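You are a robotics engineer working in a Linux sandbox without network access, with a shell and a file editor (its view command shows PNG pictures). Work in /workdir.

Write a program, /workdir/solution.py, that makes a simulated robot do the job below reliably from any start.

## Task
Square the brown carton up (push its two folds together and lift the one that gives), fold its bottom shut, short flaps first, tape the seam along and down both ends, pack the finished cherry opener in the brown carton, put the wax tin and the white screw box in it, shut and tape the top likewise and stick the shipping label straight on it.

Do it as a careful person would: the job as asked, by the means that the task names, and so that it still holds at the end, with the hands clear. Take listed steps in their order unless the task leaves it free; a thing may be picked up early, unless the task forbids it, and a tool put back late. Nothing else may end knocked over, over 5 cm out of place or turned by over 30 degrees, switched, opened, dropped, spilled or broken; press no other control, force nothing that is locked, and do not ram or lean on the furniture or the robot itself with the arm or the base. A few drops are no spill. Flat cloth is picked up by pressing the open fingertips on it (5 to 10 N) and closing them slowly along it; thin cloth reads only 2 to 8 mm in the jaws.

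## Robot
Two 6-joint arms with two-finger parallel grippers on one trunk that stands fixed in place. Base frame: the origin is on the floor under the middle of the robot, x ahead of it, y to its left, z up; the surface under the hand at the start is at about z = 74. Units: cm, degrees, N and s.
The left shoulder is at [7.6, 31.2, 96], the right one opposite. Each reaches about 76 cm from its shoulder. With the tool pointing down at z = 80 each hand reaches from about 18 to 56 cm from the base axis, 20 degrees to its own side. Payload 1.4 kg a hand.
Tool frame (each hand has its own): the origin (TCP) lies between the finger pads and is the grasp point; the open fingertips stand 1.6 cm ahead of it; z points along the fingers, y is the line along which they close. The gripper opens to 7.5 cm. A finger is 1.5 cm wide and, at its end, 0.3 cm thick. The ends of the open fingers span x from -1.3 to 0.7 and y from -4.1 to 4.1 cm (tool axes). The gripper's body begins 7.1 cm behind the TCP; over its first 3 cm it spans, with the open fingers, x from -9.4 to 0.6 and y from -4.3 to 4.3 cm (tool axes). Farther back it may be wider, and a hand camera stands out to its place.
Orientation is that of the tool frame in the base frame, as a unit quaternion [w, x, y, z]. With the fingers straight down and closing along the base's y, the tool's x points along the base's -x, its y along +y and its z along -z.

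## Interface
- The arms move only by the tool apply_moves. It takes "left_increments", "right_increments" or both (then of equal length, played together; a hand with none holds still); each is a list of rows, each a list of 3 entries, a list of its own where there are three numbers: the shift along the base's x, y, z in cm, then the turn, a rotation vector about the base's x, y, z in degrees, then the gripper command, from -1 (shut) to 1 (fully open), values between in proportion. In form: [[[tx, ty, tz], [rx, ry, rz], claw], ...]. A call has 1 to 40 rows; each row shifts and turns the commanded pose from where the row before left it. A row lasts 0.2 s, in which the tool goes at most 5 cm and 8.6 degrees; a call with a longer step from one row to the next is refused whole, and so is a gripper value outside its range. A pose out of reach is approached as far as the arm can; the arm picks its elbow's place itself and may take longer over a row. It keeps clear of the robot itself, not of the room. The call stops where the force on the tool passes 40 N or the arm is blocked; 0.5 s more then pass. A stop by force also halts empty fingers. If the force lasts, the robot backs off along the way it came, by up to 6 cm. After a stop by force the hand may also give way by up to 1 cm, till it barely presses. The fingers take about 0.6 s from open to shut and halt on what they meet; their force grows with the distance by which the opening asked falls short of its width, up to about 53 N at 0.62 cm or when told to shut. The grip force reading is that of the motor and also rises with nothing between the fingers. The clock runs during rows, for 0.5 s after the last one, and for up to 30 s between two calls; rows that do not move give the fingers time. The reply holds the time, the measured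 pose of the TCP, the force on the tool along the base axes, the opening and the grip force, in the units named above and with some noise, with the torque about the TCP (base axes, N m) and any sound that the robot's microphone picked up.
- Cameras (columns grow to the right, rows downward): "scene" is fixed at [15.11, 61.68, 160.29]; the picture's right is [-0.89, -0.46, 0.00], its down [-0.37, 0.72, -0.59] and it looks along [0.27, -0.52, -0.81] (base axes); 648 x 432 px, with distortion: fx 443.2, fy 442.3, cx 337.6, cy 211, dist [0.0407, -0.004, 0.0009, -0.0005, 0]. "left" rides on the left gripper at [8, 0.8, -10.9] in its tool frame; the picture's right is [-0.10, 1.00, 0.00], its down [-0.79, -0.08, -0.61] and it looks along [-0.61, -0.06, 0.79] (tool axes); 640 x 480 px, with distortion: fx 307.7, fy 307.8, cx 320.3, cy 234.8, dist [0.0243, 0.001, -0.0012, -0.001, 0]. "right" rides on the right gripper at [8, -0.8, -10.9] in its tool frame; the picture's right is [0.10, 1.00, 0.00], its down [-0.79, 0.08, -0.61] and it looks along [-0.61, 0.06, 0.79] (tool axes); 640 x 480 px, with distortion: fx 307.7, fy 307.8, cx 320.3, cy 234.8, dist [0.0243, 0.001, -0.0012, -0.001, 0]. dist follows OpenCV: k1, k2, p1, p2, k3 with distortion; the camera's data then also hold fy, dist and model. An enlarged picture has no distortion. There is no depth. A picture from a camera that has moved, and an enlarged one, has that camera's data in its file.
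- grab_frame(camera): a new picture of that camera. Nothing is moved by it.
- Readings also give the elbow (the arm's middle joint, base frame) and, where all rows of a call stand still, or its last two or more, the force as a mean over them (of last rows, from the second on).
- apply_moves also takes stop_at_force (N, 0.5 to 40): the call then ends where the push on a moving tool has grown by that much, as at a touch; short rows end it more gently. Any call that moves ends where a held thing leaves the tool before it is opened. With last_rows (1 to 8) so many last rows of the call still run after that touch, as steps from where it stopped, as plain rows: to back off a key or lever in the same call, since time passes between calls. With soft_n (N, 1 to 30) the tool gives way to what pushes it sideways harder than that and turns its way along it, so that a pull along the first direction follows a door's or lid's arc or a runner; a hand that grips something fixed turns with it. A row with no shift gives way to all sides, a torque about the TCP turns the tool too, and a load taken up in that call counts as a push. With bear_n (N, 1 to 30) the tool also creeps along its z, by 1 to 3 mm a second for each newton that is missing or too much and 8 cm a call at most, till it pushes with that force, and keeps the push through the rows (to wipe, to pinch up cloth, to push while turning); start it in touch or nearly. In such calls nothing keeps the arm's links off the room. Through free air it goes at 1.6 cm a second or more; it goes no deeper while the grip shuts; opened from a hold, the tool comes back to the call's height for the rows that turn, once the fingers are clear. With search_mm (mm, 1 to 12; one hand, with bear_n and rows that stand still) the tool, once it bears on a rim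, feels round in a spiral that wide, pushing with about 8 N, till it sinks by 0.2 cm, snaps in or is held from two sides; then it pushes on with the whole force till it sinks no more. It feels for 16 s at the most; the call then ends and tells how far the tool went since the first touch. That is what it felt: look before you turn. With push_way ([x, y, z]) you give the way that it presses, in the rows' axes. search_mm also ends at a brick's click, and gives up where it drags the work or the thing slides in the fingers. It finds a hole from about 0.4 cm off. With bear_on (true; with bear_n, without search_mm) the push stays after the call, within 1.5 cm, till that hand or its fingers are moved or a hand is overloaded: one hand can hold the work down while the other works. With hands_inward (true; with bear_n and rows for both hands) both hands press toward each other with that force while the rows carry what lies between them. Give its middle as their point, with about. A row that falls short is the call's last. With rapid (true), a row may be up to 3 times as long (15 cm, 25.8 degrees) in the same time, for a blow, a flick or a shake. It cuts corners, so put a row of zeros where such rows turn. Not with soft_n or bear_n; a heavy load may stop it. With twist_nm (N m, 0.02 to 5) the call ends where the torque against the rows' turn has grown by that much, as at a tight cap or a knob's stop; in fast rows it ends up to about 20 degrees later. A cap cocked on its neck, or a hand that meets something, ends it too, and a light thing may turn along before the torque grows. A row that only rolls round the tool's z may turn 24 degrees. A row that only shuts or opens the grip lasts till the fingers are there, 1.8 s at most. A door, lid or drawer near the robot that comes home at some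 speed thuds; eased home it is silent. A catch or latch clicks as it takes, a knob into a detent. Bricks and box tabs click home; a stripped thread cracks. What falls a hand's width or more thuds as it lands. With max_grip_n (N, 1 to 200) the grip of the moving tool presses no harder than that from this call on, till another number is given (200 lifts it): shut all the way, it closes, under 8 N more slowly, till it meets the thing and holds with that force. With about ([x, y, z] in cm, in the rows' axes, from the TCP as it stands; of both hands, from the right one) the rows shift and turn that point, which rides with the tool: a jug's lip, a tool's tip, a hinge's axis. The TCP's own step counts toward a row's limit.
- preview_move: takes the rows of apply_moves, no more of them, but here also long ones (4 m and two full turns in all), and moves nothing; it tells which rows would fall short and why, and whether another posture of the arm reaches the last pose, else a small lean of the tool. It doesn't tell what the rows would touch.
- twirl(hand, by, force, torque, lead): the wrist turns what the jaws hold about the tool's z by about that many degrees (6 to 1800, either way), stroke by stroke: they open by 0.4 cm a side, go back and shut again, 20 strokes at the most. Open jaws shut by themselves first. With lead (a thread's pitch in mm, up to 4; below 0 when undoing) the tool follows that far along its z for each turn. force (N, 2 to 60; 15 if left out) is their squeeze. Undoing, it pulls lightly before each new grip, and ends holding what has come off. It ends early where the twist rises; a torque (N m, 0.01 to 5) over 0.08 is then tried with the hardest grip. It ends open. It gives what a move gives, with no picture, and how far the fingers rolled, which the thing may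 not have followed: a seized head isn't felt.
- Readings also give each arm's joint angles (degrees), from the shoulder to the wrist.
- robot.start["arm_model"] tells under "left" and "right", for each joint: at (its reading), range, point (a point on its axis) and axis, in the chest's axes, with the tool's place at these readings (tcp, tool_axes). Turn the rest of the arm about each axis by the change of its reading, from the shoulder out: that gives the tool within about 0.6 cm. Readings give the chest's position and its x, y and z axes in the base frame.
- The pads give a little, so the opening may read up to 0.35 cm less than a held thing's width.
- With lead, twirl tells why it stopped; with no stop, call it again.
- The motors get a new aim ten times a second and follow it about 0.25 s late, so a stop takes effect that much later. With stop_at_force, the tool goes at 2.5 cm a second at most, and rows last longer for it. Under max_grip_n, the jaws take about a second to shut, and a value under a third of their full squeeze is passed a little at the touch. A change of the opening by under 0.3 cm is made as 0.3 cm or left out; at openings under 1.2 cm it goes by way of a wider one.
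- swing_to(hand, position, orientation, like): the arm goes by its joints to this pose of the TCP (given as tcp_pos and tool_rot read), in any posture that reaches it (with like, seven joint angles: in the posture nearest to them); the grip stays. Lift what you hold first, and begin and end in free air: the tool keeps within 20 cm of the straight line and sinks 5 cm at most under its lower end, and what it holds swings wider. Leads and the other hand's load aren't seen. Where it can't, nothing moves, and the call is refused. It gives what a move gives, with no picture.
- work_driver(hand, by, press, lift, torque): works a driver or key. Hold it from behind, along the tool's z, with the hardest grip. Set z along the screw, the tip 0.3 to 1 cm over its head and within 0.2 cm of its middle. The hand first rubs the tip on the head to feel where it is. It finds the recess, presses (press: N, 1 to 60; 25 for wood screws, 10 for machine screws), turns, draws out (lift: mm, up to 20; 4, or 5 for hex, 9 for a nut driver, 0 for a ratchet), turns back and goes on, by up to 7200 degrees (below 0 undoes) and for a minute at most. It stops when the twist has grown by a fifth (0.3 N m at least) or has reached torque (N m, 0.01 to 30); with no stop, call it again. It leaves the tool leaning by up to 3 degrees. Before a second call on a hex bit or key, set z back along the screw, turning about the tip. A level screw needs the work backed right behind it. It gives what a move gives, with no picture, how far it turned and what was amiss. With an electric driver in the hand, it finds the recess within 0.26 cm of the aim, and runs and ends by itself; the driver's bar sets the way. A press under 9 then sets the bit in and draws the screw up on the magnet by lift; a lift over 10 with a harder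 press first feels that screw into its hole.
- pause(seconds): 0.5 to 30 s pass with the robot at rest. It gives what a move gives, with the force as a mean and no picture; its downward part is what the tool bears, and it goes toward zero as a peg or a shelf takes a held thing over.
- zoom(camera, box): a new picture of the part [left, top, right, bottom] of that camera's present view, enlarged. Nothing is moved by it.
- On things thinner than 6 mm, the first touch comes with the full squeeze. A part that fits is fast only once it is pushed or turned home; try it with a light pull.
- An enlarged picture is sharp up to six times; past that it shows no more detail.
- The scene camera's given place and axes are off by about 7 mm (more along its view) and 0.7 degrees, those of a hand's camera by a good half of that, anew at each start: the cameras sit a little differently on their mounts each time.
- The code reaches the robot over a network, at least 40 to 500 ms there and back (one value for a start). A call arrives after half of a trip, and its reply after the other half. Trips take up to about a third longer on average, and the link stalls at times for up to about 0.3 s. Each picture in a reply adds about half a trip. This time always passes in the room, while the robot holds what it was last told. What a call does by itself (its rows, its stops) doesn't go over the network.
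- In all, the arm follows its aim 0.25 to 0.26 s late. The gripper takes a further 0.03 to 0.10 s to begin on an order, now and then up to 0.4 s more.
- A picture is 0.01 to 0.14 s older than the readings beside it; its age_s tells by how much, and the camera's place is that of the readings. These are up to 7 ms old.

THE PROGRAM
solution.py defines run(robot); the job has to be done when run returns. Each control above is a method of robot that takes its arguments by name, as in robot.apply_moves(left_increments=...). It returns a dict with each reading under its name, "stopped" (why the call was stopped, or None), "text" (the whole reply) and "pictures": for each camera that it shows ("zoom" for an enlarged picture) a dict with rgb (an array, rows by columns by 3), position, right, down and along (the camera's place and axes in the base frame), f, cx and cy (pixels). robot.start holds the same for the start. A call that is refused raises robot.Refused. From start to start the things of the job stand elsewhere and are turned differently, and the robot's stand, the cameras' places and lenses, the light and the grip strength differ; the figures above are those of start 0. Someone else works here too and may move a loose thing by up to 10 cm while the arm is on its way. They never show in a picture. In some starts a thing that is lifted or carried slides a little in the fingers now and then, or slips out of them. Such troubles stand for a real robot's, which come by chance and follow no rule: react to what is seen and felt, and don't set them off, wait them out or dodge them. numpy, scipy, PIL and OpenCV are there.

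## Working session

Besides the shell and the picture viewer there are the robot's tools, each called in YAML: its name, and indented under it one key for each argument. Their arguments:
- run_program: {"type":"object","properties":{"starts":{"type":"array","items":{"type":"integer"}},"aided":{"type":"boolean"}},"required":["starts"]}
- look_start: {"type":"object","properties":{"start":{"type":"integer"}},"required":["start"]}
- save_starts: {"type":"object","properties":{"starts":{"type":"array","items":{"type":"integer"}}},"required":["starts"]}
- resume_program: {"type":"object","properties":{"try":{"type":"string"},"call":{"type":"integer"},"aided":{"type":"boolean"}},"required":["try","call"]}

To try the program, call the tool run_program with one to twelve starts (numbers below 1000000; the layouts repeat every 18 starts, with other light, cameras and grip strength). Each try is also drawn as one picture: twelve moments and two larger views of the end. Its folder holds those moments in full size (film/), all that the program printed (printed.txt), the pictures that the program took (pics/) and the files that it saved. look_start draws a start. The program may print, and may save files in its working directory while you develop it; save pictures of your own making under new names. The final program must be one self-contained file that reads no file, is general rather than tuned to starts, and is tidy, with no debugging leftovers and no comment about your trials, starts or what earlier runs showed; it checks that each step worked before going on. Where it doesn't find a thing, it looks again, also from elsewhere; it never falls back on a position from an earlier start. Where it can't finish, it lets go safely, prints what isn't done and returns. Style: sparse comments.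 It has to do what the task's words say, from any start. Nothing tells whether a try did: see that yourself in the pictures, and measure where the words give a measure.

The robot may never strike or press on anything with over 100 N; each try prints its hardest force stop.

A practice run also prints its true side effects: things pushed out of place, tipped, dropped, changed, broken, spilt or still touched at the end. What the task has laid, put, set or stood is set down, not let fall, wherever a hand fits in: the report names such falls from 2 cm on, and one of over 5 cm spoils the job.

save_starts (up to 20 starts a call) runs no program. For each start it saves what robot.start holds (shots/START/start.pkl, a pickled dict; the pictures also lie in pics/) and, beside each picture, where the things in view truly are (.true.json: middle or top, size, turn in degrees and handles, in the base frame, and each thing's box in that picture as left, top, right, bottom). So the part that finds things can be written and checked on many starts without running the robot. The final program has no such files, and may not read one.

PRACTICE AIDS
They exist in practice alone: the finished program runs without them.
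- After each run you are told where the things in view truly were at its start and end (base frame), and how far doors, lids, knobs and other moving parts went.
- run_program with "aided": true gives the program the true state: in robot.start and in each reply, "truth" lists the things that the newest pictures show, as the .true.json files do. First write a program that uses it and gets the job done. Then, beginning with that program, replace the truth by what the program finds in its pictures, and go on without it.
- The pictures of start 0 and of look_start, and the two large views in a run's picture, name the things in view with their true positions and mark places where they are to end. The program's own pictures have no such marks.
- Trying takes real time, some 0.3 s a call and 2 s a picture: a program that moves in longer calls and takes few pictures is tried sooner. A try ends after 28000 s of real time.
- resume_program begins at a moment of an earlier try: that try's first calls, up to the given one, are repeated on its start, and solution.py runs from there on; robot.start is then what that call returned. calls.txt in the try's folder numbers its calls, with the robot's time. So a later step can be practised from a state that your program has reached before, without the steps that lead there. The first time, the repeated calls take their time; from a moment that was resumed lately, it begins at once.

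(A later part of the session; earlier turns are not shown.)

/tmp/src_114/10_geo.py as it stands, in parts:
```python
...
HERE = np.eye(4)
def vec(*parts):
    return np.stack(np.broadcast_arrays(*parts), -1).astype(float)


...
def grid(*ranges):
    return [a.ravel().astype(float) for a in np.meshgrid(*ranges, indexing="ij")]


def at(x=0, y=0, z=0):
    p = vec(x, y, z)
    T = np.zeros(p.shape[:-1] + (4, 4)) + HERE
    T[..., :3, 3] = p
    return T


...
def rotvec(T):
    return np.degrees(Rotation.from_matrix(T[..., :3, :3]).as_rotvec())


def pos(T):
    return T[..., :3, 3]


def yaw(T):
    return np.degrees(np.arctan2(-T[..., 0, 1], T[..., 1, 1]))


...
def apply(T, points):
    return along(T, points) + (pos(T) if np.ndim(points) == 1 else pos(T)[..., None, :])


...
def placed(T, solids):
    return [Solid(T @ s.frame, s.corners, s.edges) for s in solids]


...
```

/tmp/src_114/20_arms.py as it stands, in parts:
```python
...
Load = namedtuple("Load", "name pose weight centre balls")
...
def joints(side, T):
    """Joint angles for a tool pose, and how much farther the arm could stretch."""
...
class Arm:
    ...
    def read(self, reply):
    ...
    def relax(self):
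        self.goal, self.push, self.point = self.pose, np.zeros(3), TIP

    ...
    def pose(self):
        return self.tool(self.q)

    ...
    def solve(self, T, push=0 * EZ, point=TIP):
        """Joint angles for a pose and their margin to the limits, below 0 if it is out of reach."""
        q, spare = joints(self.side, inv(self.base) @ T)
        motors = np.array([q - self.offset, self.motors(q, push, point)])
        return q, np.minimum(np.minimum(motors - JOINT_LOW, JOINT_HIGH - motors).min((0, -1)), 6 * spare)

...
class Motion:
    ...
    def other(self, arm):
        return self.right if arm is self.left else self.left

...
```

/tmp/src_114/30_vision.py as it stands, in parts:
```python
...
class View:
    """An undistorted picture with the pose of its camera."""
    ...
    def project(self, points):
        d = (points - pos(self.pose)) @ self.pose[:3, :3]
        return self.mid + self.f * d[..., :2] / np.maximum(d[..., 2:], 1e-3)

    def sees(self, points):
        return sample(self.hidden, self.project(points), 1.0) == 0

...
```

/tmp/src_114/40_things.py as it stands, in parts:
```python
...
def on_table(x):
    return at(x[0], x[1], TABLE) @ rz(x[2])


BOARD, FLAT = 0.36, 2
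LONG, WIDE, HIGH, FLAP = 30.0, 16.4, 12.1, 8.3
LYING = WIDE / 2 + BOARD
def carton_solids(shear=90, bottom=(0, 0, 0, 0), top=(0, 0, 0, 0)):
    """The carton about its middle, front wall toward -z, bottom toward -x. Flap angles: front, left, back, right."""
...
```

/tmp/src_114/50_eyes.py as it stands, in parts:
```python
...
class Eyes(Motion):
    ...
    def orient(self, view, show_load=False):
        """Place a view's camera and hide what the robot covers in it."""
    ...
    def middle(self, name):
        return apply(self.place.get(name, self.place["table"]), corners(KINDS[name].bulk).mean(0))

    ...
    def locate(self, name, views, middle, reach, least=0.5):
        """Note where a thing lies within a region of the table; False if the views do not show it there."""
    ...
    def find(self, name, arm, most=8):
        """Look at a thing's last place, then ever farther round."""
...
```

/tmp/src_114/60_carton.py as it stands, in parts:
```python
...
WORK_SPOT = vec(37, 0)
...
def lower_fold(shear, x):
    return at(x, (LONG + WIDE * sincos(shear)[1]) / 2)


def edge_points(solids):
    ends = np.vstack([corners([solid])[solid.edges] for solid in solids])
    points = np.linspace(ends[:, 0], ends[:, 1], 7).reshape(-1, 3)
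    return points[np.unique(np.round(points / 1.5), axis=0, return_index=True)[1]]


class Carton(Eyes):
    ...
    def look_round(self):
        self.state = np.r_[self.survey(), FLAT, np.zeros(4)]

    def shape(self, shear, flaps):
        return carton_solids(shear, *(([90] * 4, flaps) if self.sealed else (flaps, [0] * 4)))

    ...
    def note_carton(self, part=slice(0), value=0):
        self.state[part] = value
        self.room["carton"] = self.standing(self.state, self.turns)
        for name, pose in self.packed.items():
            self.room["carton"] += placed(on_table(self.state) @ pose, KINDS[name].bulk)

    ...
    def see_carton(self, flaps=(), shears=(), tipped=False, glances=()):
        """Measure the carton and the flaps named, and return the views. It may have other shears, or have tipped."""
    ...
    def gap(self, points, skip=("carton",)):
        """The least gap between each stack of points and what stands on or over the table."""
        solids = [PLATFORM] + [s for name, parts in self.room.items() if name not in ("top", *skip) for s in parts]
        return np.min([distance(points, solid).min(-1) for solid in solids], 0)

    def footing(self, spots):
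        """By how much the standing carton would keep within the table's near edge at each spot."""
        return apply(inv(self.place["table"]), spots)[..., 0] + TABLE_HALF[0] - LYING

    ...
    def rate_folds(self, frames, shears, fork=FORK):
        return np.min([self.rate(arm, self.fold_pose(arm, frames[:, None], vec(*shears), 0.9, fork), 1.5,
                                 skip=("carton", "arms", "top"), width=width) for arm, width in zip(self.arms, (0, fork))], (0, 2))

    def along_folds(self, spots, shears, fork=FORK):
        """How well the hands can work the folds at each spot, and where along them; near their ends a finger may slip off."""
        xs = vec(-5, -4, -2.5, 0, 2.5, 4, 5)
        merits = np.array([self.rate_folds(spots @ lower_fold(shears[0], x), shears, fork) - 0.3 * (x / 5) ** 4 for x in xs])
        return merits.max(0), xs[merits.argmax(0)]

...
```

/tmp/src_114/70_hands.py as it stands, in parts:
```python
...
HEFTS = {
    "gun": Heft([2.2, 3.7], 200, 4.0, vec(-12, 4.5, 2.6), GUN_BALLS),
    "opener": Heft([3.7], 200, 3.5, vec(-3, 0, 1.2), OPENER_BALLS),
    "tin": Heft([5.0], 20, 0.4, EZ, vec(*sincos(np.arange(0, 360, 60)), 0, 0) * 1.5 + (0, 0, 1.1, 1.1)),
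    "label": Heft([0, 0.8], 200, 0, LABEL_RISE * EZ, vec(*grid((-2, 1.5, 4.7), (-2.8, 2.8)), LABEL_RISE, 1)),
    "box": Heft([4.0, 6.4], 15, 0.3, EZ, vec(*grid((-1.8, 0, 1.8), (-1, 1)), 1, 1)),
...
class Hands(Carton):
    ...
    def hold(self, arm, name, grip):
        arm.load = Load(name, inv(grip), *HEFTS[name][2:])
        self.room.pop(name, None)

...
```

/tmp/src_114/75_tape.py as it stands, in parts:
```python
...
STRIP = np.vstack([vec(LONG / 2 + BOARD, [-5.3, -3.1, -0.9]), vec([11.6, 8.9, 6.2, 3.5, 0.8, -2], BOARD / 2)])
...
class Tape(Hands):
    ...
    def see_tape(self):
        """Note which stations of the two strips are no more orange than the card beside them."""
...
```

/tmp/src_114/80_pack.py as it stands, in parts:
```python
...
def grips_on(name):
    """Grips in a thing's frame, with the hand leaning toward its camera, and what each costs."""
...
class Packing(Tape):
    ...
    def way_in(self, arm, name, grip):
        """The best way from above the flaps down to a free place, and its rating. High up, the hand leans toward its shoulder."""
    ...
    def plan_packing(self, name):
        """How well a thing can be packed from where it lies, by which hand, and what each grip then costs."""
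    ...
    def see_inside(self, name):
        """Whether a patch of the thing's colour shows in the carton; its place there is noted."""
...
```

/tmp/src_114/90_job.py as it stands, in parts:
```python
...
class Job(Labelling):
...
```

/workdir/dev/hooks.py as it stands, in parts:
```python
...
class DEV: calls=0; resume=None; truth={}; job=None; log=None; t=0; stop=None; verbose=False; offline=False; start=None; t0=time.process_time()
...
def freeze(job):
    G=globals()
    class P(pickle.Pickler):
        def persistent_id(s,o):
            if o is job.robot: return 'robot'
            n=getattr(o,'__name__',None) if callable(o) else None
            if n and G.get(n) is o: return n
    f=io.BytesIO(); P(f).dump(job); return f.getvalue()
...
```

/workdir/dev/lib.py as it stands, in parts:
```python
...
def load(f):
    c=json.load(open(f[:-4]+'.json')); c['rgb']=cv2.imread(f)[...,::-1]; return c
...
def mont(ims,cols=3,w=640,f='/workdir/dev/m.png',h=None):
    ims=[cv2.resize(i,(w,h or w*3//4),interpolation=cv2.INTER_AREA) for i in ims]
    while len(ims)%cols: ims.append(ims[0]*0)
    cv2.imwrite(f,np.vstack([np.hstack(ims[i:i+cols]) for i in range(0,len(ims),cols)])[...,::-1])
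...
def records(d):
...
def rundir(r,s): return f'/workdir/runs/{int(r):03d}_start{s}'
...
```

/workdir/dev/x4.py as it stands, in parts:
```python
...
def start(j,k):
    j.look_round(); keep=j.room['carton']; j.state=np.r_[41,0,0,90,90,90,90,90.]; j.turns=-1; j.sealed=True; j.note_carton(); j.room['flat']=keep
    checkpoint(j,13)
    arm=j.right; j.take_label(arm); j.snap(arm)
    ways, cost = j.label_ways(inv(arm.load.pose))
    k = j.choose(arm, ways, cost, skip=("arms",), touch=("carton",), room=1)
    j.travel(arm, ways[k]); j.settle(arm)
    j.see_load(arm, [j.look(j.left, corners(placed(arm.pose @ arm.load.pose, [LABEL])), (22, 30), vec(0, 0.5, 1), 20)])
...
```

View /workdir/dev/m.png

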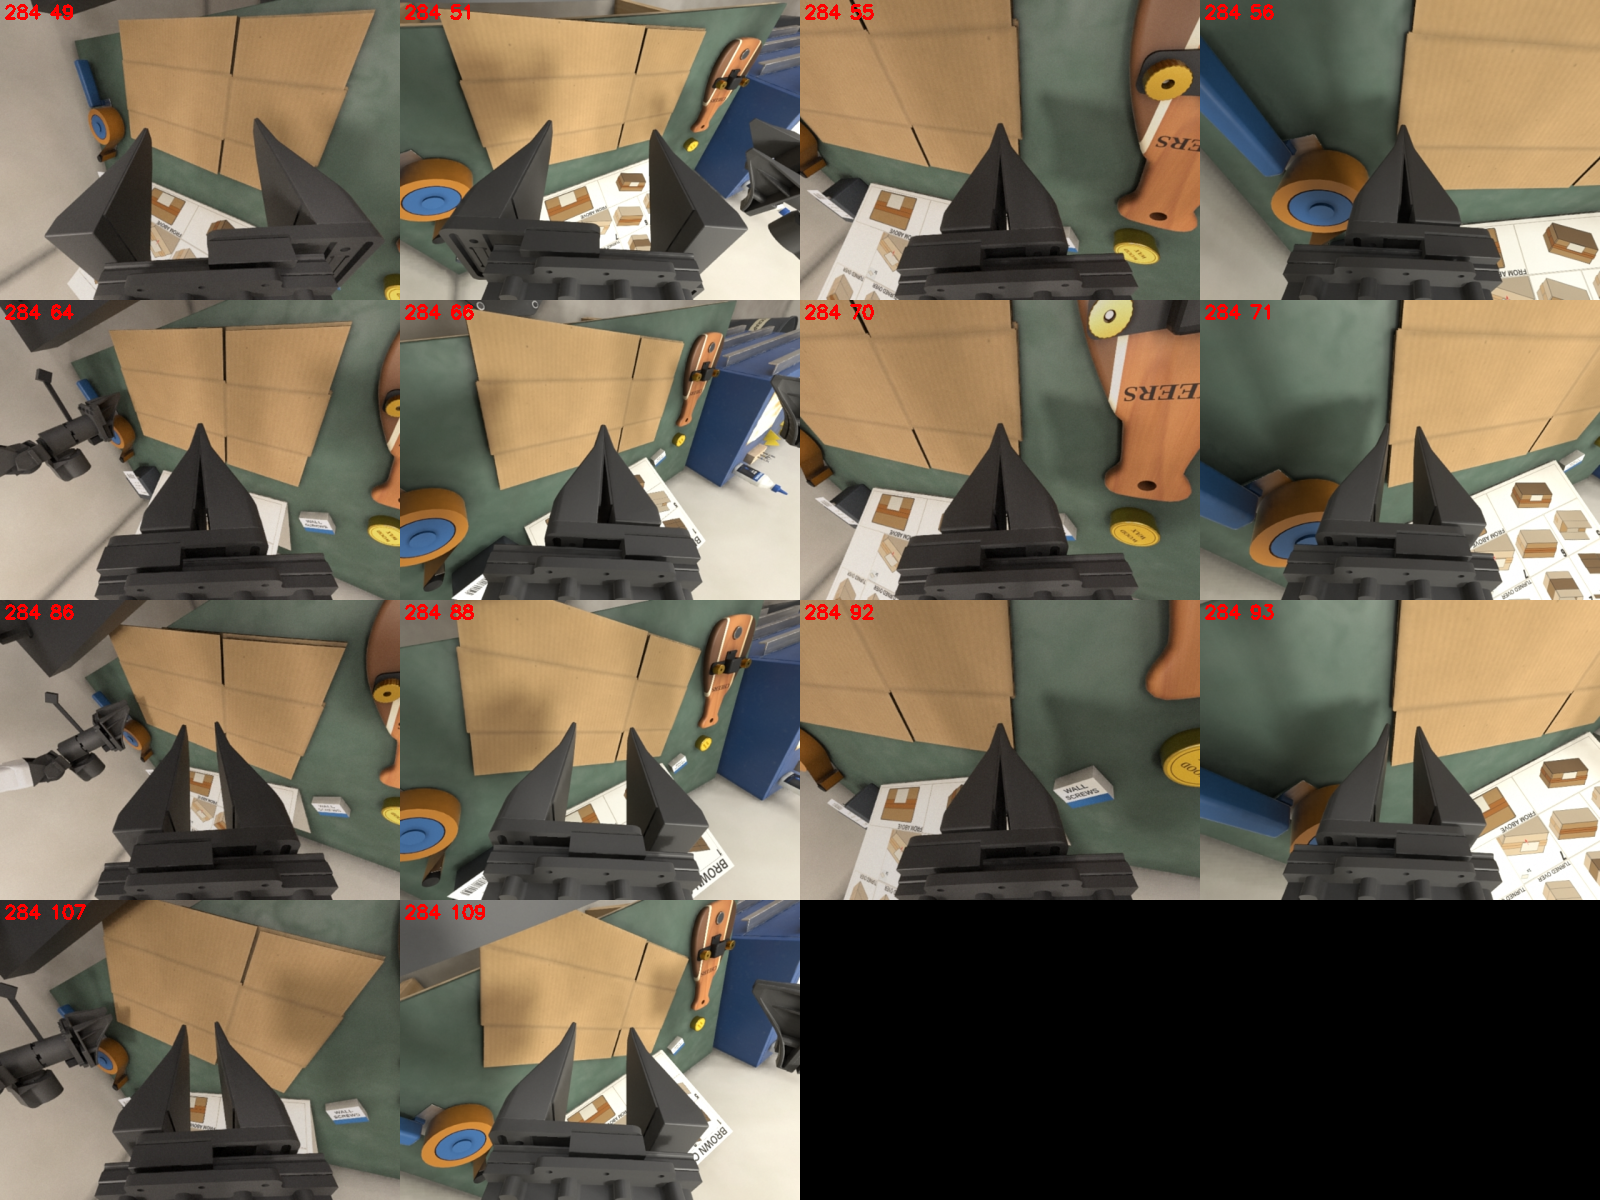

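```bash
cd /workdir && ls runs/114_start284/film runs/114_start278/film | tr '\n' ' '; dev/py - <<'EOF'
import cv2,glob,numpy as np
F=sorted(glob.glob('/workdir/runs/114_start284/film/*.png'))
ims=[cv2.imread(F[i]) for i in (5,6,7,8)]; print(ims[0].shape)
h,w=ims[0].shape[:2]
ims=[cv2.resize(i[int(h*.15):int(h*.9),int(w*.2):],(800,500),interpolation=cv2.INTER_CUBIC) for i in ims]
cv2.imwrite('/workdir/dev/m.png',np.vstack([np.hstack(ims[:2]),np.hstack(ims[2:])]))
EOF
grep -h -E "folds did not|not square|came down" runs/1[01]*/printed.txt | head; for d in runs/109_* runs/112_*; do echo -n "$(basename $d) "; sed -n '/== 1 /,/== 2 /p' $d/printed.txt | grep see | sed -E 's/.*k0 (\[[^]]*\]) ([0-9]+) .* d (\[[^]]*\]).*/\1 \2 d\3/' | tr '\n' ' '; echo; done
```

```text
runs/114_start278/film: 00_0s.png 01_42s.png 02_89s.png 03_156s.png 04_229s.png 05_323s.png 06_463s.png 07_644s.png 08_840s.png 09_1034s.png 10_1213s.png 11_1356s.png  runs/114_start284/film: 00_0s.png 01_22s.png 02_34s.png 03_53s.png 04_72s.png 05_85s.png 06_103s.png 07_119s.png 08_143s.png 09_171s.png 10_191s.png 11_220s.png (400, 640, 3)
109_start216 [45.5 -11.1 0.3] 3 d[0.1 0.3 0.1] [35. -12.7 -0.2] 3 d[-0. 0.4 -0.2] [35. -13.7 -2. ] 92 d[-0. -0.8 -1.8] 
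109_start217 [29.2 -3.5 6.3] 2 d[-0.2 0. 0.2] [30.8 0.6 0.6] 2 d[-0.2 0.1 0.6] [30.7 -1.4 -1. ] 90 d[-0. -0.7 -1.6] 
109_start219 [31.4 -15.8 12.1] 3 d[0.1 0.2 0.2] [34. -9.8 0.2] 2 d[-0. 0. 0.2] [33.7 -11.4 -1.5] 91 d[-0.3 -0.4 -1.7] 
109_start221 [45.4 3.4 -3.1] 2 d[-0.2 0.1 -0.2] [35.5 3.4 -0.8] 4 d[0.5 0. -0.8] [35.9 -1.4 -2.2] 91 d[0.3 -0.6 -1.4] 
109_start222 [40.3 -7.2 6.9] 2 d[-0. 0.1 -0.1] [41.2 0.8 5.2] 2 d[0.2 -0. 1.2] [40.5 -2. 4.3] 85 d[0.2 -1.5 -0.9] 
109_start224 [30.9 -6. 5. ] 2 d[-0.1 0.2 0. ] [31.1 2.1 0.4] 1 d[0.1 0.1 0.4] [30.7 -1.4 -0.2] 84 d[-0.3 -1.3 -0.6] 
109_start226 [34.1 -15.7 -3.7] 2 d[0.1 0.1 -0. ] [34.9 -10.4 8.3] 2 d[-0.1 0.2 0.3] [33.8 -10.1 7.2] 91 d[0.2 -0.4 -1. ] 
109_start229 [40.4 -11.3 -0.2] 3 d[0.1 0.1 -0. ] [33. -11.8 -0.2] 2 d[0. 0.5 -0.2] [33.2 -13.5 -1.8] 91 d[0.1 -0.5 -1.6] 
109_start231 [42.2 2.5 1.4] 2 d[0. 0.1 -0.1] [35.1 4.6 0. ] 3 d[0.1 0.1 0. ] [34.9 -1.1 -2.2] 93 d[-0.2 -0.5 -2.3] 
109_start232 [43.3 -4.6 12.2] 3 d[0.1 0.1 -0.1] [41.3 1.2 -0.4] 2 d[0.3 -0.2 -0.4] [41.2 -0.6 -0.9] 92 d[-0.2 -0.7 -0.5] 
112_start252 [45.5 -11.1 0.2] 2 d[0.1 0.2 -0.1] [35. -10.6 4.5] 2 d[-0. 0.5 0.5] [34.7 -13.6 2.8] 91 d[0.4 -0.7 -1.7] 
112_start253 [29.4 -3.5 6.3] 2 d[-0.2 0.1 0.1] [30.9 0.6 0.4] 2 d[-0.1 0.1 0.4] [30.4 -1.4 -1. ] 89 d[-0.4 -0.8 -1.4] 
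112_start254 [44.8 -5.2 -7.6] 2 d[-0.1 -0. -0.1] [36.1 -3. 4.8] 3 d[0.1 0.2 0.8] [35.7 -5.6 3.7] 92 d[0.4 -0.4 -1.1] 
112_start255 [31.3 -15.8 12.2] 3 d[-0.1 0.1 -0. ] [34. -9.6 0.2] 2 d[-0. 0.2 0.2] [33.5 -11.4 -1.6] 90 d[-0.4 -0.7 -1.8] 
112_start257 [45.5 3.3 -2.9] 2 d[-0.2 0. 0. ] [35.2 3.5 -0.2] 3 d[0.2 0.1 -0.2] [35.1 -1.4 -2.4] 92 d[-0.1 -0.6 -2.2] 
112_start258 [40.2 -7.2 6.8] 2 d[-0. 0. -0.1] [41.1 -0.4 5.5] 2 d[0.1 -0.2 1.5] [40.5 -2.7 5.3] 86 d[0.3 -1.1 -0.1] 
112_start259 [33.3 -6.1 -0.5] 2 d[0.2 0.2 -0. ] [33.1 -2. -0.2] 2 d[0.1 0.1 -0.2] [32.5 -7.1 -2.8] 88 d[-0.6 -1. -2.7] 
112_start260 [30.9 -6. 5. ] 2 d[-0.2 -0. 0.1] [32. 1. 0.3] 2 d[0. 0. 0.3] [31.3 -1.2 -1.3] 88 d[-0.7 -1. -1.7] 
112_start262 [34.2 -15.8 -4. ] 1 d[0.1 0. 0.1] [38.1 -8.7 -1.9] 1 d[0.1 0.1 -1.9] [37.8 -9.2 -3.8] 92 d[-0.6 -0.3 -1.9] 
112_start265 [40.4 -11.2 -0.1] 3 d[0.1 0.1 -0. ] [34. -11.8 -0.6] 3 d[-0. 0.4 -0.6] [34.2 -13.5 -2.4] 91 d[0.2 -0.5 -1.8] 
112_start267 [42.1 2.4 1.7] 2 d[-0.1 0. 0.1] [35.1 4.6 -0.3] 3 d[0.1 0.2 -0.3] [34.9 -0.9 -1.3] 92 d[-0.3 -0.3 -1. ] 
112_start268 [43.2 -4.4 12.2] 2 d[0. 0.2 0. ] [41.2 1.4 -0.2] 2 d[0.2 -0.1 -0.2] [40.6 -1.4 -1.9] 92 d[-0.7 -0.6 -1.7] 
```

View /workdir/dev/m.png

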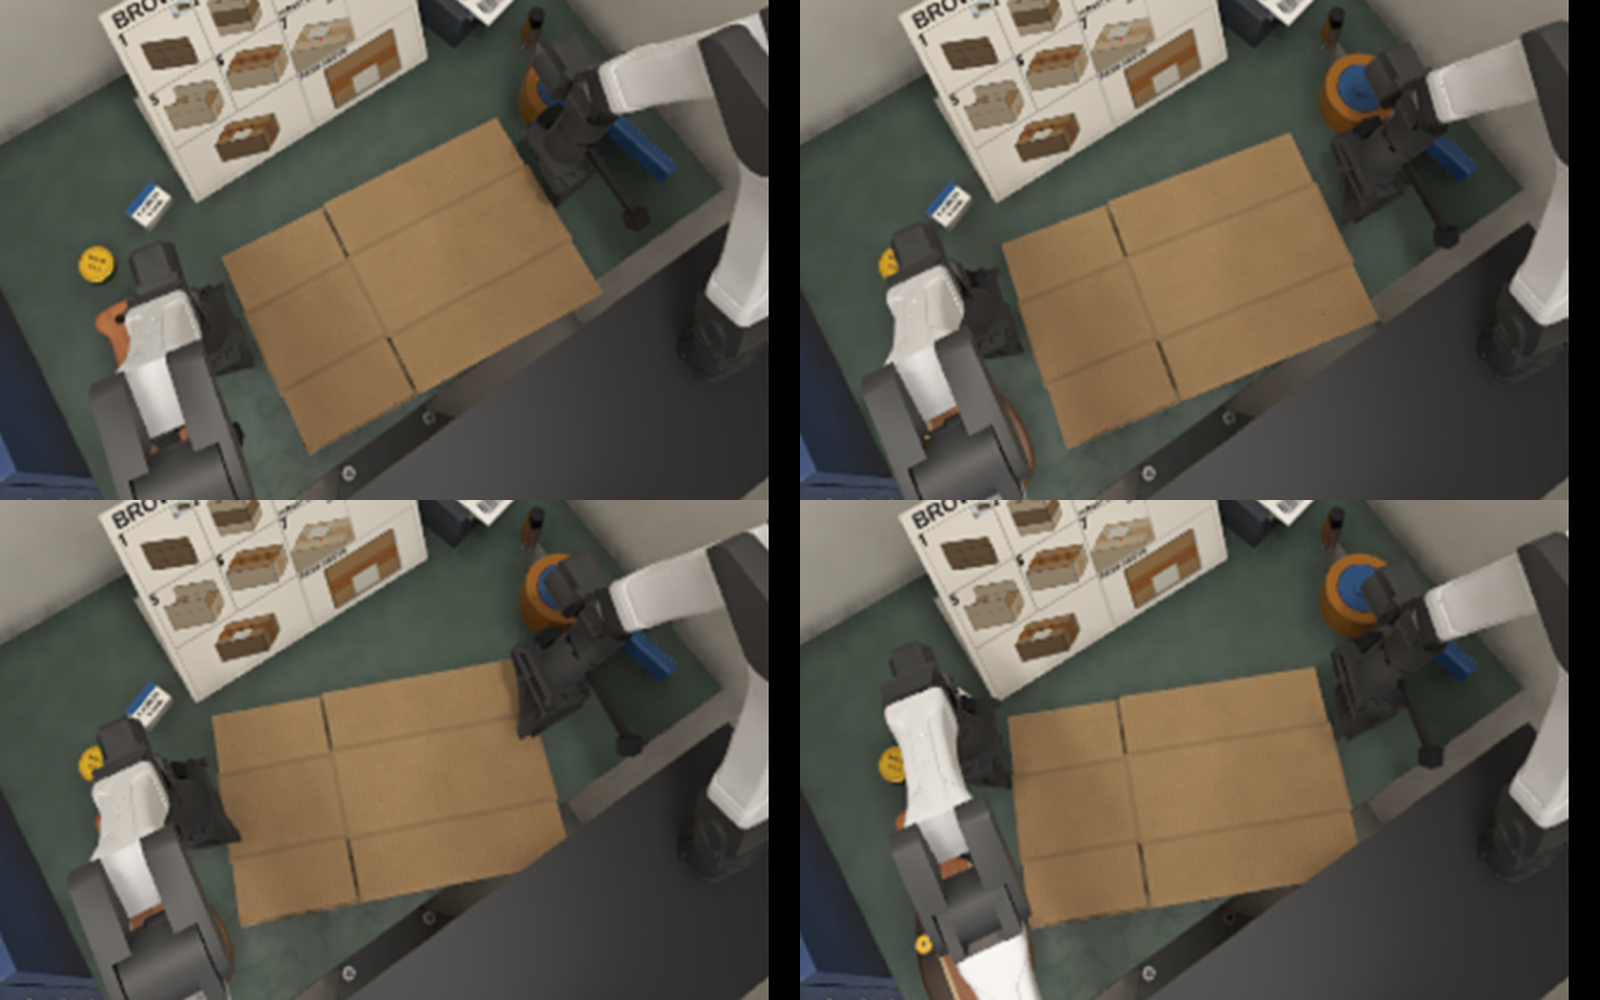

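```bash
cd /workdir && cat > dev/pseudo.py <<'EOF'
exec(open('/workdir/dev/lib.py').read())
DEV.offline=True
class Pseudo:
    Refused=KeyError
    def __init__(s,r,n):
        s.start=records(rundir(112,252))[0][2]; s.d=rundir(r,n)
        s.files={int(os.path.basename(f).split('_')[0]):f for f in sorted(glob.glob(s.d+'/pics/*.png'))}; del s.files[0]
def pseudo(r,n):
    R=Pseudo(r,n); j=DEV.job=Job(R); j.mount={a.name:inv(a.read_pose)@View(R.start['pictures'][a.name]).pose for a in j.arms}; j.queue=sorted(R.files)
    j.look_round(); return j
def snap(j,arm):
    n=j.queue.pop(0); f=j.robot.files[n]; assert arm.name in f,(f,arm.name); p=load(f); v=View(p,arm.cast)
    arm.raw=joints(arm.side,v.pose@inv(j.mount[arm.name]))[0]; arm.relax(); o=j.other(arm)
    v.arm,v.raw,v.opening,v.other,v.n=arm,arm.raw,arm.opening,(o.raw,o.opening),n; j.orient(v); j.views=getattr(j,'views',[])+[v]; return v
Job.snap=snap
def travel(j,arm,way,width=None): arm.raw=arm.solve(np.reshape(way,(-1,4,4))[0])[0]-arm.offset; arm.relax()
Job.travel=travel
Job.viewpoint=lambda j,arm,*a,**k: arm.pose
EOF
cat > /tmp/p1.py <<'EOF'
exec(open('/workdir/dev/pseudo.py').read())
j=pseudo(114,284); print({n:(pos(P)[:2],round(yaw(P))) for n,P in j.place.items()},[(a.offset,pos(a.base)) for a in j.arms]); pickle.dump(freeze(j),open('/tmp/j284.pkl','wb'))
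def report(j):
    self=j
    spots = on_table(np.c_[self.state[:3], grid(np.arange(29, 44), self.state[1] + np.arange(-10, 11), np.arange(-8, 9, 4))])
    x = self.along_folds(spots[:1], [FLAT], 0)[1][0]
    sweep = edge_points(sum((placed(at(0, y, LYING), carton_solids(shear)) for y, shear in ((0, FLAT), (-4, FLAT), (WIDE / 2, 90))), []))
    A=self.along_folds(spots, (FLAT, 30, 60))
    M=np.array([A[0], self.rate_folds(spots @ lower_fold(FLAT, x), [FLAT], 0) + 0.3,self.gap(apply(spots, sweep)) / 2, self.footing(pos(spots))]); merit=M.min(0)
    T=merit - (norm(pos(spots)[:, :2] - (WORK_SPOT[0], self.state[1]), axis=1) + np.abs(yaw(spots))) / 50
    print('x',x)
    for k in [0]+[np.argmax(T-99*(np.abs(yaw(spots)-a)>.01)) for a in range(-8,9,4)]: print('  ',pos(spots[k])[:2],round(yaw(spots[k])),M[:,k],A[1][k],round(T[k],2))
for q,w in (([49,51],7.5),([64,66],0),([86,88],2),([107,109],2)):
    j.queue=q
    for a in j.arms: a.opening=w
    j.see_carton(shears=(FLAT,30,60,88)); report(j)
EOF
cat > /tmp/p2.py <<'EOF'
exec(open('/workdir/dev/pseudo.py').read())
j=pseudo(114,275); j.turns=1; j.state=np.r_[37,0,0,90,90,90,90,90.]; j.note_carton(); j.views=[]; pickle.dump(freeze(j),open('/tmp/j275.pkl','wb'))
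j.left.opening,j.right.opening=6,4.7
for q in ([338,340,342,344],[349,351,353,355]):
    j.queue=q; j.see_tape()
ims=[]
for v in j.views:
    im=v.rgb.copy()
    for arm in j.arms:
        P=apply(j.mouth, vec(np.c_[[-1, 1, -5, 5]], arm.side * STRIP[:, 0], np.maximum(STRIP[:, 1], -4.8)))
        for uv,s in zip(v.project(P).reshape(-1,2),v.sees(P).ravel()): cv2.circle(im,(int(uv[0]),int(uv[1])),1,(0,0,255) if s else (255,0,0),-1)
    ims.append(im)
mont(ims,4,480)
EOF
(dev/py /tmp/p1.py > /tmp/a1 2>&1 & dev/py /tmp/p2.py > /tmp/a2 2>&1; wait); cat /tmp/a1 /tmp/a2 | cut -c1-700
```

```text
found [35.2 -6.8 -3.9] lea 61 -6 2 gun 57 -43 14 ope 39 32 -5 tin 59 31 0 lab 65 -37 16 box 63 21 107
{'table': (array([51.7, -4. ]), 2), 'leaflet': (array([61.1, -6.3]), 2), 'gun': (array([ 57.3, -42.8]), 14), 'opener': (array([38.8, 32. ]), -5), 'tin': (array([58.6, 30.8]), 0), 'label': (array([ 64.9, -37. ]), 16), 'box': (array([62.5, 20.7]), 107)} [(array([ 2.6,  0.5,  0.3,  2.4, -1.3,  0.6]), array([ 0.4,  0.2, -0.2])), (array([ 2.6,  0.3,  0. , -4.3, -0.8, -2.8]), array([-0.4, -0.2,  0.3]))]
#0 see k0 [35. -6.6 -3.9] 2 0 0 0 0 d [-0.1 0.2 -0. ] m1.00/1
x 0.0
   [35.  -6.6] -4 [ 0.8  1.3 -0.1  6.2] -2.5 -0.2
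   [36.  -3.6] -8 [0.9 1.3 1.  7.3] 0.0 0.72
   [32.  -4.6] -4 [0.6 1.1 0.8 3.2] 0.0 0.42
   [35.  -5.6] 0 [0.8 1.3 0.8 6.2] -4.0 0.71
   [34.  -4.6] 4 [0.5 1.  1.2 5.2] -2.5 0.38
   [42.  -3.6] 8 [ 0.7  0.9  1.3 13.3] 2.5 0.44
#0 see k0 [36.1 -3.3 -9.9] 2 0 0 0 0 d [1.1 3.2 -5.9] m1.00/1
x 2.5
   [36.1 -3.3] -10 [0.9 1.3 0.9 7.4] 0.0 0.66
   [33.  -3.3] -8 [1.  1.3 1.  4.3] 2.5 0.74
   [41.  -0.3] -4 [ 0.8  0.8  0.7 12.4] 4.0 0.47
   [35.  -5.3] 0 [0.8 1.3 0.9 6.2] -4.0 0.77
   [34.  -4.3] 4 [0.6 0.8 1.2 5.2] -2.5 0.43
   [41.  -3.3] 8 [ 0.7  1.   1.6 12.3] 2.5 0.44
#0 see k0 [35.6 -3. -20. ] 2 0 0 0 0 d [-0.5 0.4 -10.1] m1.01/1
x 4.0
   [35.6 -3. ] -20 [0.7 1.3 0.7 6.9] 5.0 0.27
   [38. -4.] -8 [1.  1.3 0.9 9.2] -2.5 0.74
   [42. -1.] -4 [ 0.7  1.3  0.9 13.4] 2.5 0.56
   [43. -1.] 0 [ 0.9  1.3  1.  14.4] 4.0 0.75
   [34. -4.] 4 [0.5 0.6 1.2 5.2] -2.5 0.33
   [43. -3.] 8 [ 0.6  0.8  0.7 14.3] 0.0 0.36
#0 see k0 [35. -2.4 -31.3] 2 0 0 0 0 d [-0.6 0.6 -11.3] m0.96/1
x 5.0
   [35.  -2.4] -31 [-2.7 -0.5 -0.   6.3] 5.0 -3.34
   [33.  -3.4] -8 [1.  1.3 1.  4.3] 2.5 0.74
   [40.  -0.4] -4 [ 0.7  1.3  0.7 11.4] 4.0 0.51
   [35.  -5.4] 0 [0.8 1.2 0.9 6.2] -4.0 0.77
   [34.  -4.4] 4 [0.6 0.7 1.2 5.2] -2.5 0.42
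   [41.  -3.4] 8 [ 0.7  0.8  1.6 12.3] 2.5 0.44
found [45.6 3.4 -3. ] lea 62 1 -4 gun 59 -35 11 ope 43 42 0 tin 68 30 0 lab 75 -30 -35 box 75 39 60
#0 see k1 [42.4 4. -0.5] 90 90 90 90 90 d [5.4 4. -0.5] m0.90/1
#0 tape TTT_TTTTT TTTTTTTTT
#0 see k1 [42.4 3.8 -0.7] 90 90 90 94 90 d [-0. -0.2 -0.2] m0.93/1
#0 tape TTT_TTTTT TTTTTTTTT
```

View /workdir/dev/m.png

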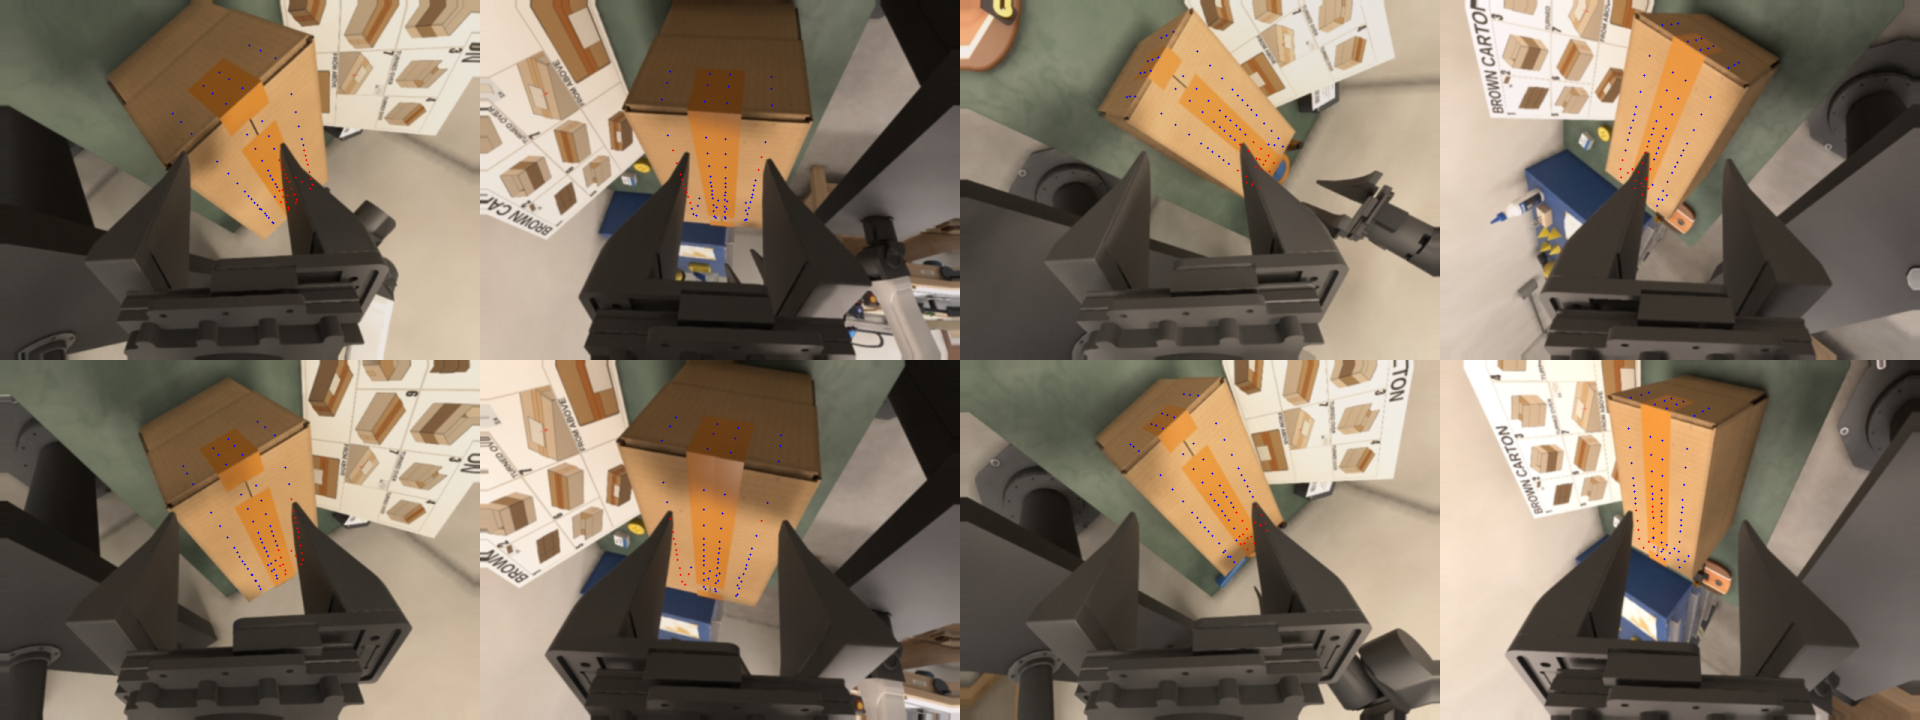

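```bash
cd /workdir && awk '{d=$2-p; p=$2; if (($1>=196&&$1<=232)||($1>=335&&$1<=360)) printf "%s:%.1f%s ",$1,d,substr($4,1,1)}' runs/114_start275/calls.txt; echo; awk '{d=$2-p; p=$2; if (($1>=196&&$1<=235)) printf "%s:%.1f%s ",$1,d,substr($4,1,1)}' runs/114_start287/calls.txt; echo; ls runs/114_start275/film; cat > /tmp/p3.py <<'EOF'
exec(open('/workdir/dev/pseudo.py').read())
j=pseudo(114,278); print([(a.offset,pos(a.base)) for a in j.arms]); j.turns=-1; j.sealed=True; j.state=np.r_[36,0,0,90,0,0,0,0.]; j.note_carton(); j.views=[]; del j.room['opener']
j.queue=[445]; print(j.see_inside('opener')); j.queue=[456,458]; j.left.load=Load('tin',HERE,*HEFTS['tin'][2:]); j.right.opening=6; j.see_carton(); j.left.load=None; del j.room['tin']
j.queue=[475]; print(j.see_inside('tin'),{n:(pos(P),yaw(P)) for n,P in j.packed.items()})
j.queue=[477,479]; j.find('box',j.left); m,arm,cost=j.plan_packing('box'); print(m,arm.name); v=j.snap(j.left); j.locate('box',[v],j.middle('box'),18)
g=inv(j.place['box'])@j.left.pose@at(z=6); G=grips_on('box')[0]; k=(norm(pos(G-g),axis=1)*3+norm(rotvec(G@inv(g)),axis=1)).argmin(); print(g,G[k],cost[k])
j.hold(j.left,'box',G[k]); j.left.opening=4; j.queue=[486,488,500,502]; j.see_carton(); j.see_carton()
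r,way=j.way_in(j.left,'box',G[k]); print(r,pos(inv(on_table(j.state))@way@inv(G[k])),j.left.solve(way)); pickle.dump(freeze(j),open('/tmp/j278.pkl','wb'))
F=lambda s,n: cv2.imread(glob.glob(f'/workdir/runs/114_start{s}/{n}*.png')[0])[...,::-1]
mont([v.rgb for v in j.views if v.n in(475,479,486,488,500)]+[F(278,'film/10'),F(275,'film/07'),F(275,'film/09')]+[F(275,f'pics/{n}') for n in(379,381,410,426,428,430,432,434)],4,480)
EOF
dev/py /tmp/p3.py
```

```text
196:5.2a 197:0.3g 198:3.1a 199:3.6a 200:2.6a 201:1.6a 202:3.2a 203:3.6a 204:5.7a 205:6.0a 206:6.4a 207:6.7a 208:4.6a 209:4.2a 210:4.6a 211:1.6a 212:2.8a 213:2.6a 214:2.6a 215:5.8a 216:2.6a 217:5.8a 218:3.0a 219:2.6a 220:2.6a 221:2.9a 222:4.1a 223:4.7a 224:2.8a 225:0.3g 226:2.1a 227:1.2a 228:2.0a 229:2.0a 230:1.0a 231:1.7a 232:4.4a 335:5.9a 336:0.3g 337:2.9a 338:0.9a 339:3.5a 340:2.6a 341:1.7a 342:3.2a 343:3.7a 344:4.2a 345:4.2a 346:4.6a 347:1.6a 348:3.1a 349:2.6a 350:2.7a 351:2.6a 352:3.0a 353:2.6a 354:2.6a 355:2.8a 356:4.0a 357:6.2a 358:4.6a 359:0.4g 360:1.9a 
196:0.3g 197:2.7a 198:0.3g 199:5.7a 200:0.3g 201:2.9a 202:0.8a 203:3.5a 204:2.6a 205:3.2a 206:3.5a 207:4.2a 208:4.2a 209:4.6a 210:1.5a 211:3.0a 212:2.6a 213:2.6a 214:2.6a 215:2.9a 216:2.6a 217:2.6a 218:2.8a 219:3.9a 220:4.5a 221:2.6a 222:0.3g 223:1.8a 224:0.8a 225:1.1a 226:2.0a 227:2.0a 228:1.2a 229:1.5a 230:4.6a 231:3.2a 232:0.3g 233:1.4a 234:0.3g 235:2.5a 
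00_0s.png
01_41s.png
02_81s.png
03_124s.png
04_179s.png
05_253s.png
06_321s.png
07_455s.png
08_631s.png
09_787s.png
10_923s.png
11_1060s.png
found [31. -6.2 4.8] lea 49 -3 6 gun 45 -40 12 ope 29 34 -1 tin 57 39 0 lab 61 -35 -4 box 51 27 44
[(array([ 0.2,  1. , -0.2,  1.3, -0.4,  0.1]), array([0. , 0.2, 0.1])), (array([ 0.1,  1.1, -1.1,  1.8,  1. , -2.5]), array([-0. , -0.2, -0.3]))]
True
#0 see k-1 [35.8 0.6 -0.7] 89 0 0 1 0 d [-0.2 0.6 -0.7] m0.90/1
True {'opener': (array([0. , 0. , 0.7]), np.float64(-90.0)), 'tin': (array([ 0.1, -8. ,  2.6]), np.float64(-0.0))}
#0 locate box 52 27 43
0.984375 left
#0 locate box 52 27 43
[[-1.  -0.   0.   0.6]
 [-0.   1.  -0.   0.4]
 [-0.  -0.  -1.   2.1]
 [ 0.   0.   0.   1. ]] [[-1.   0.   0.   0. ]
 [ 0.   1.   0.   0. ]
 [-0.   0.  -1.   1.8]
 [ 0.   0.   0.   1. ]] 0.7173954803984138
#0 see k-1 [35.6 0.5 -0.4] 89 0 0 2 0 d [-0.1 -0. 0.3] m1.00/1
#0 see k-1 [35.6 0.5 -0.3] 89 0 1 2 0 d [0. -0.1 0. ] m0.97/1
0.39658026141052805 [[-0.  -1.6 28.6]
 [-0.  -1.6 24.6]
 [-0.  -1.6 21.6]
 [-0.  -1.6 18.6]
 [-0.  -1.6 14.6]
 [-0.  -2.1 10.6]
 [-0.  -2.1  6.6]
 [-0.  -2.1  4.1]] (array([[-42. ,  21.8,  65.8,  71.2, -21.8,  54.3],
       [-43.7,  23.7,  71.2,  67.2, -17.8,  53.8],
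       [-44.9,  25.9,  74.2,  64.5, -14.9,  53.4],
       [-46.1,  28.7,  76.4,  62.1, -12. ,  52.9],
       [-47.7,  33.4,  77.9,  59.4,  -8.4,  52. ],
       [-49.5,  40.1,  76.3,  57.9,  -4.9,  50.6],
       [-50.9,  47. ,  74.2,  56.9,  -1.6,  49.4],
       [-51.5,  51.2,  72.8,  56. ,  -0. ,  48.8]]), array([18. , 22. , 24.7, 27.2, 29.9, 31.4, 32.3, 33.2]))
```

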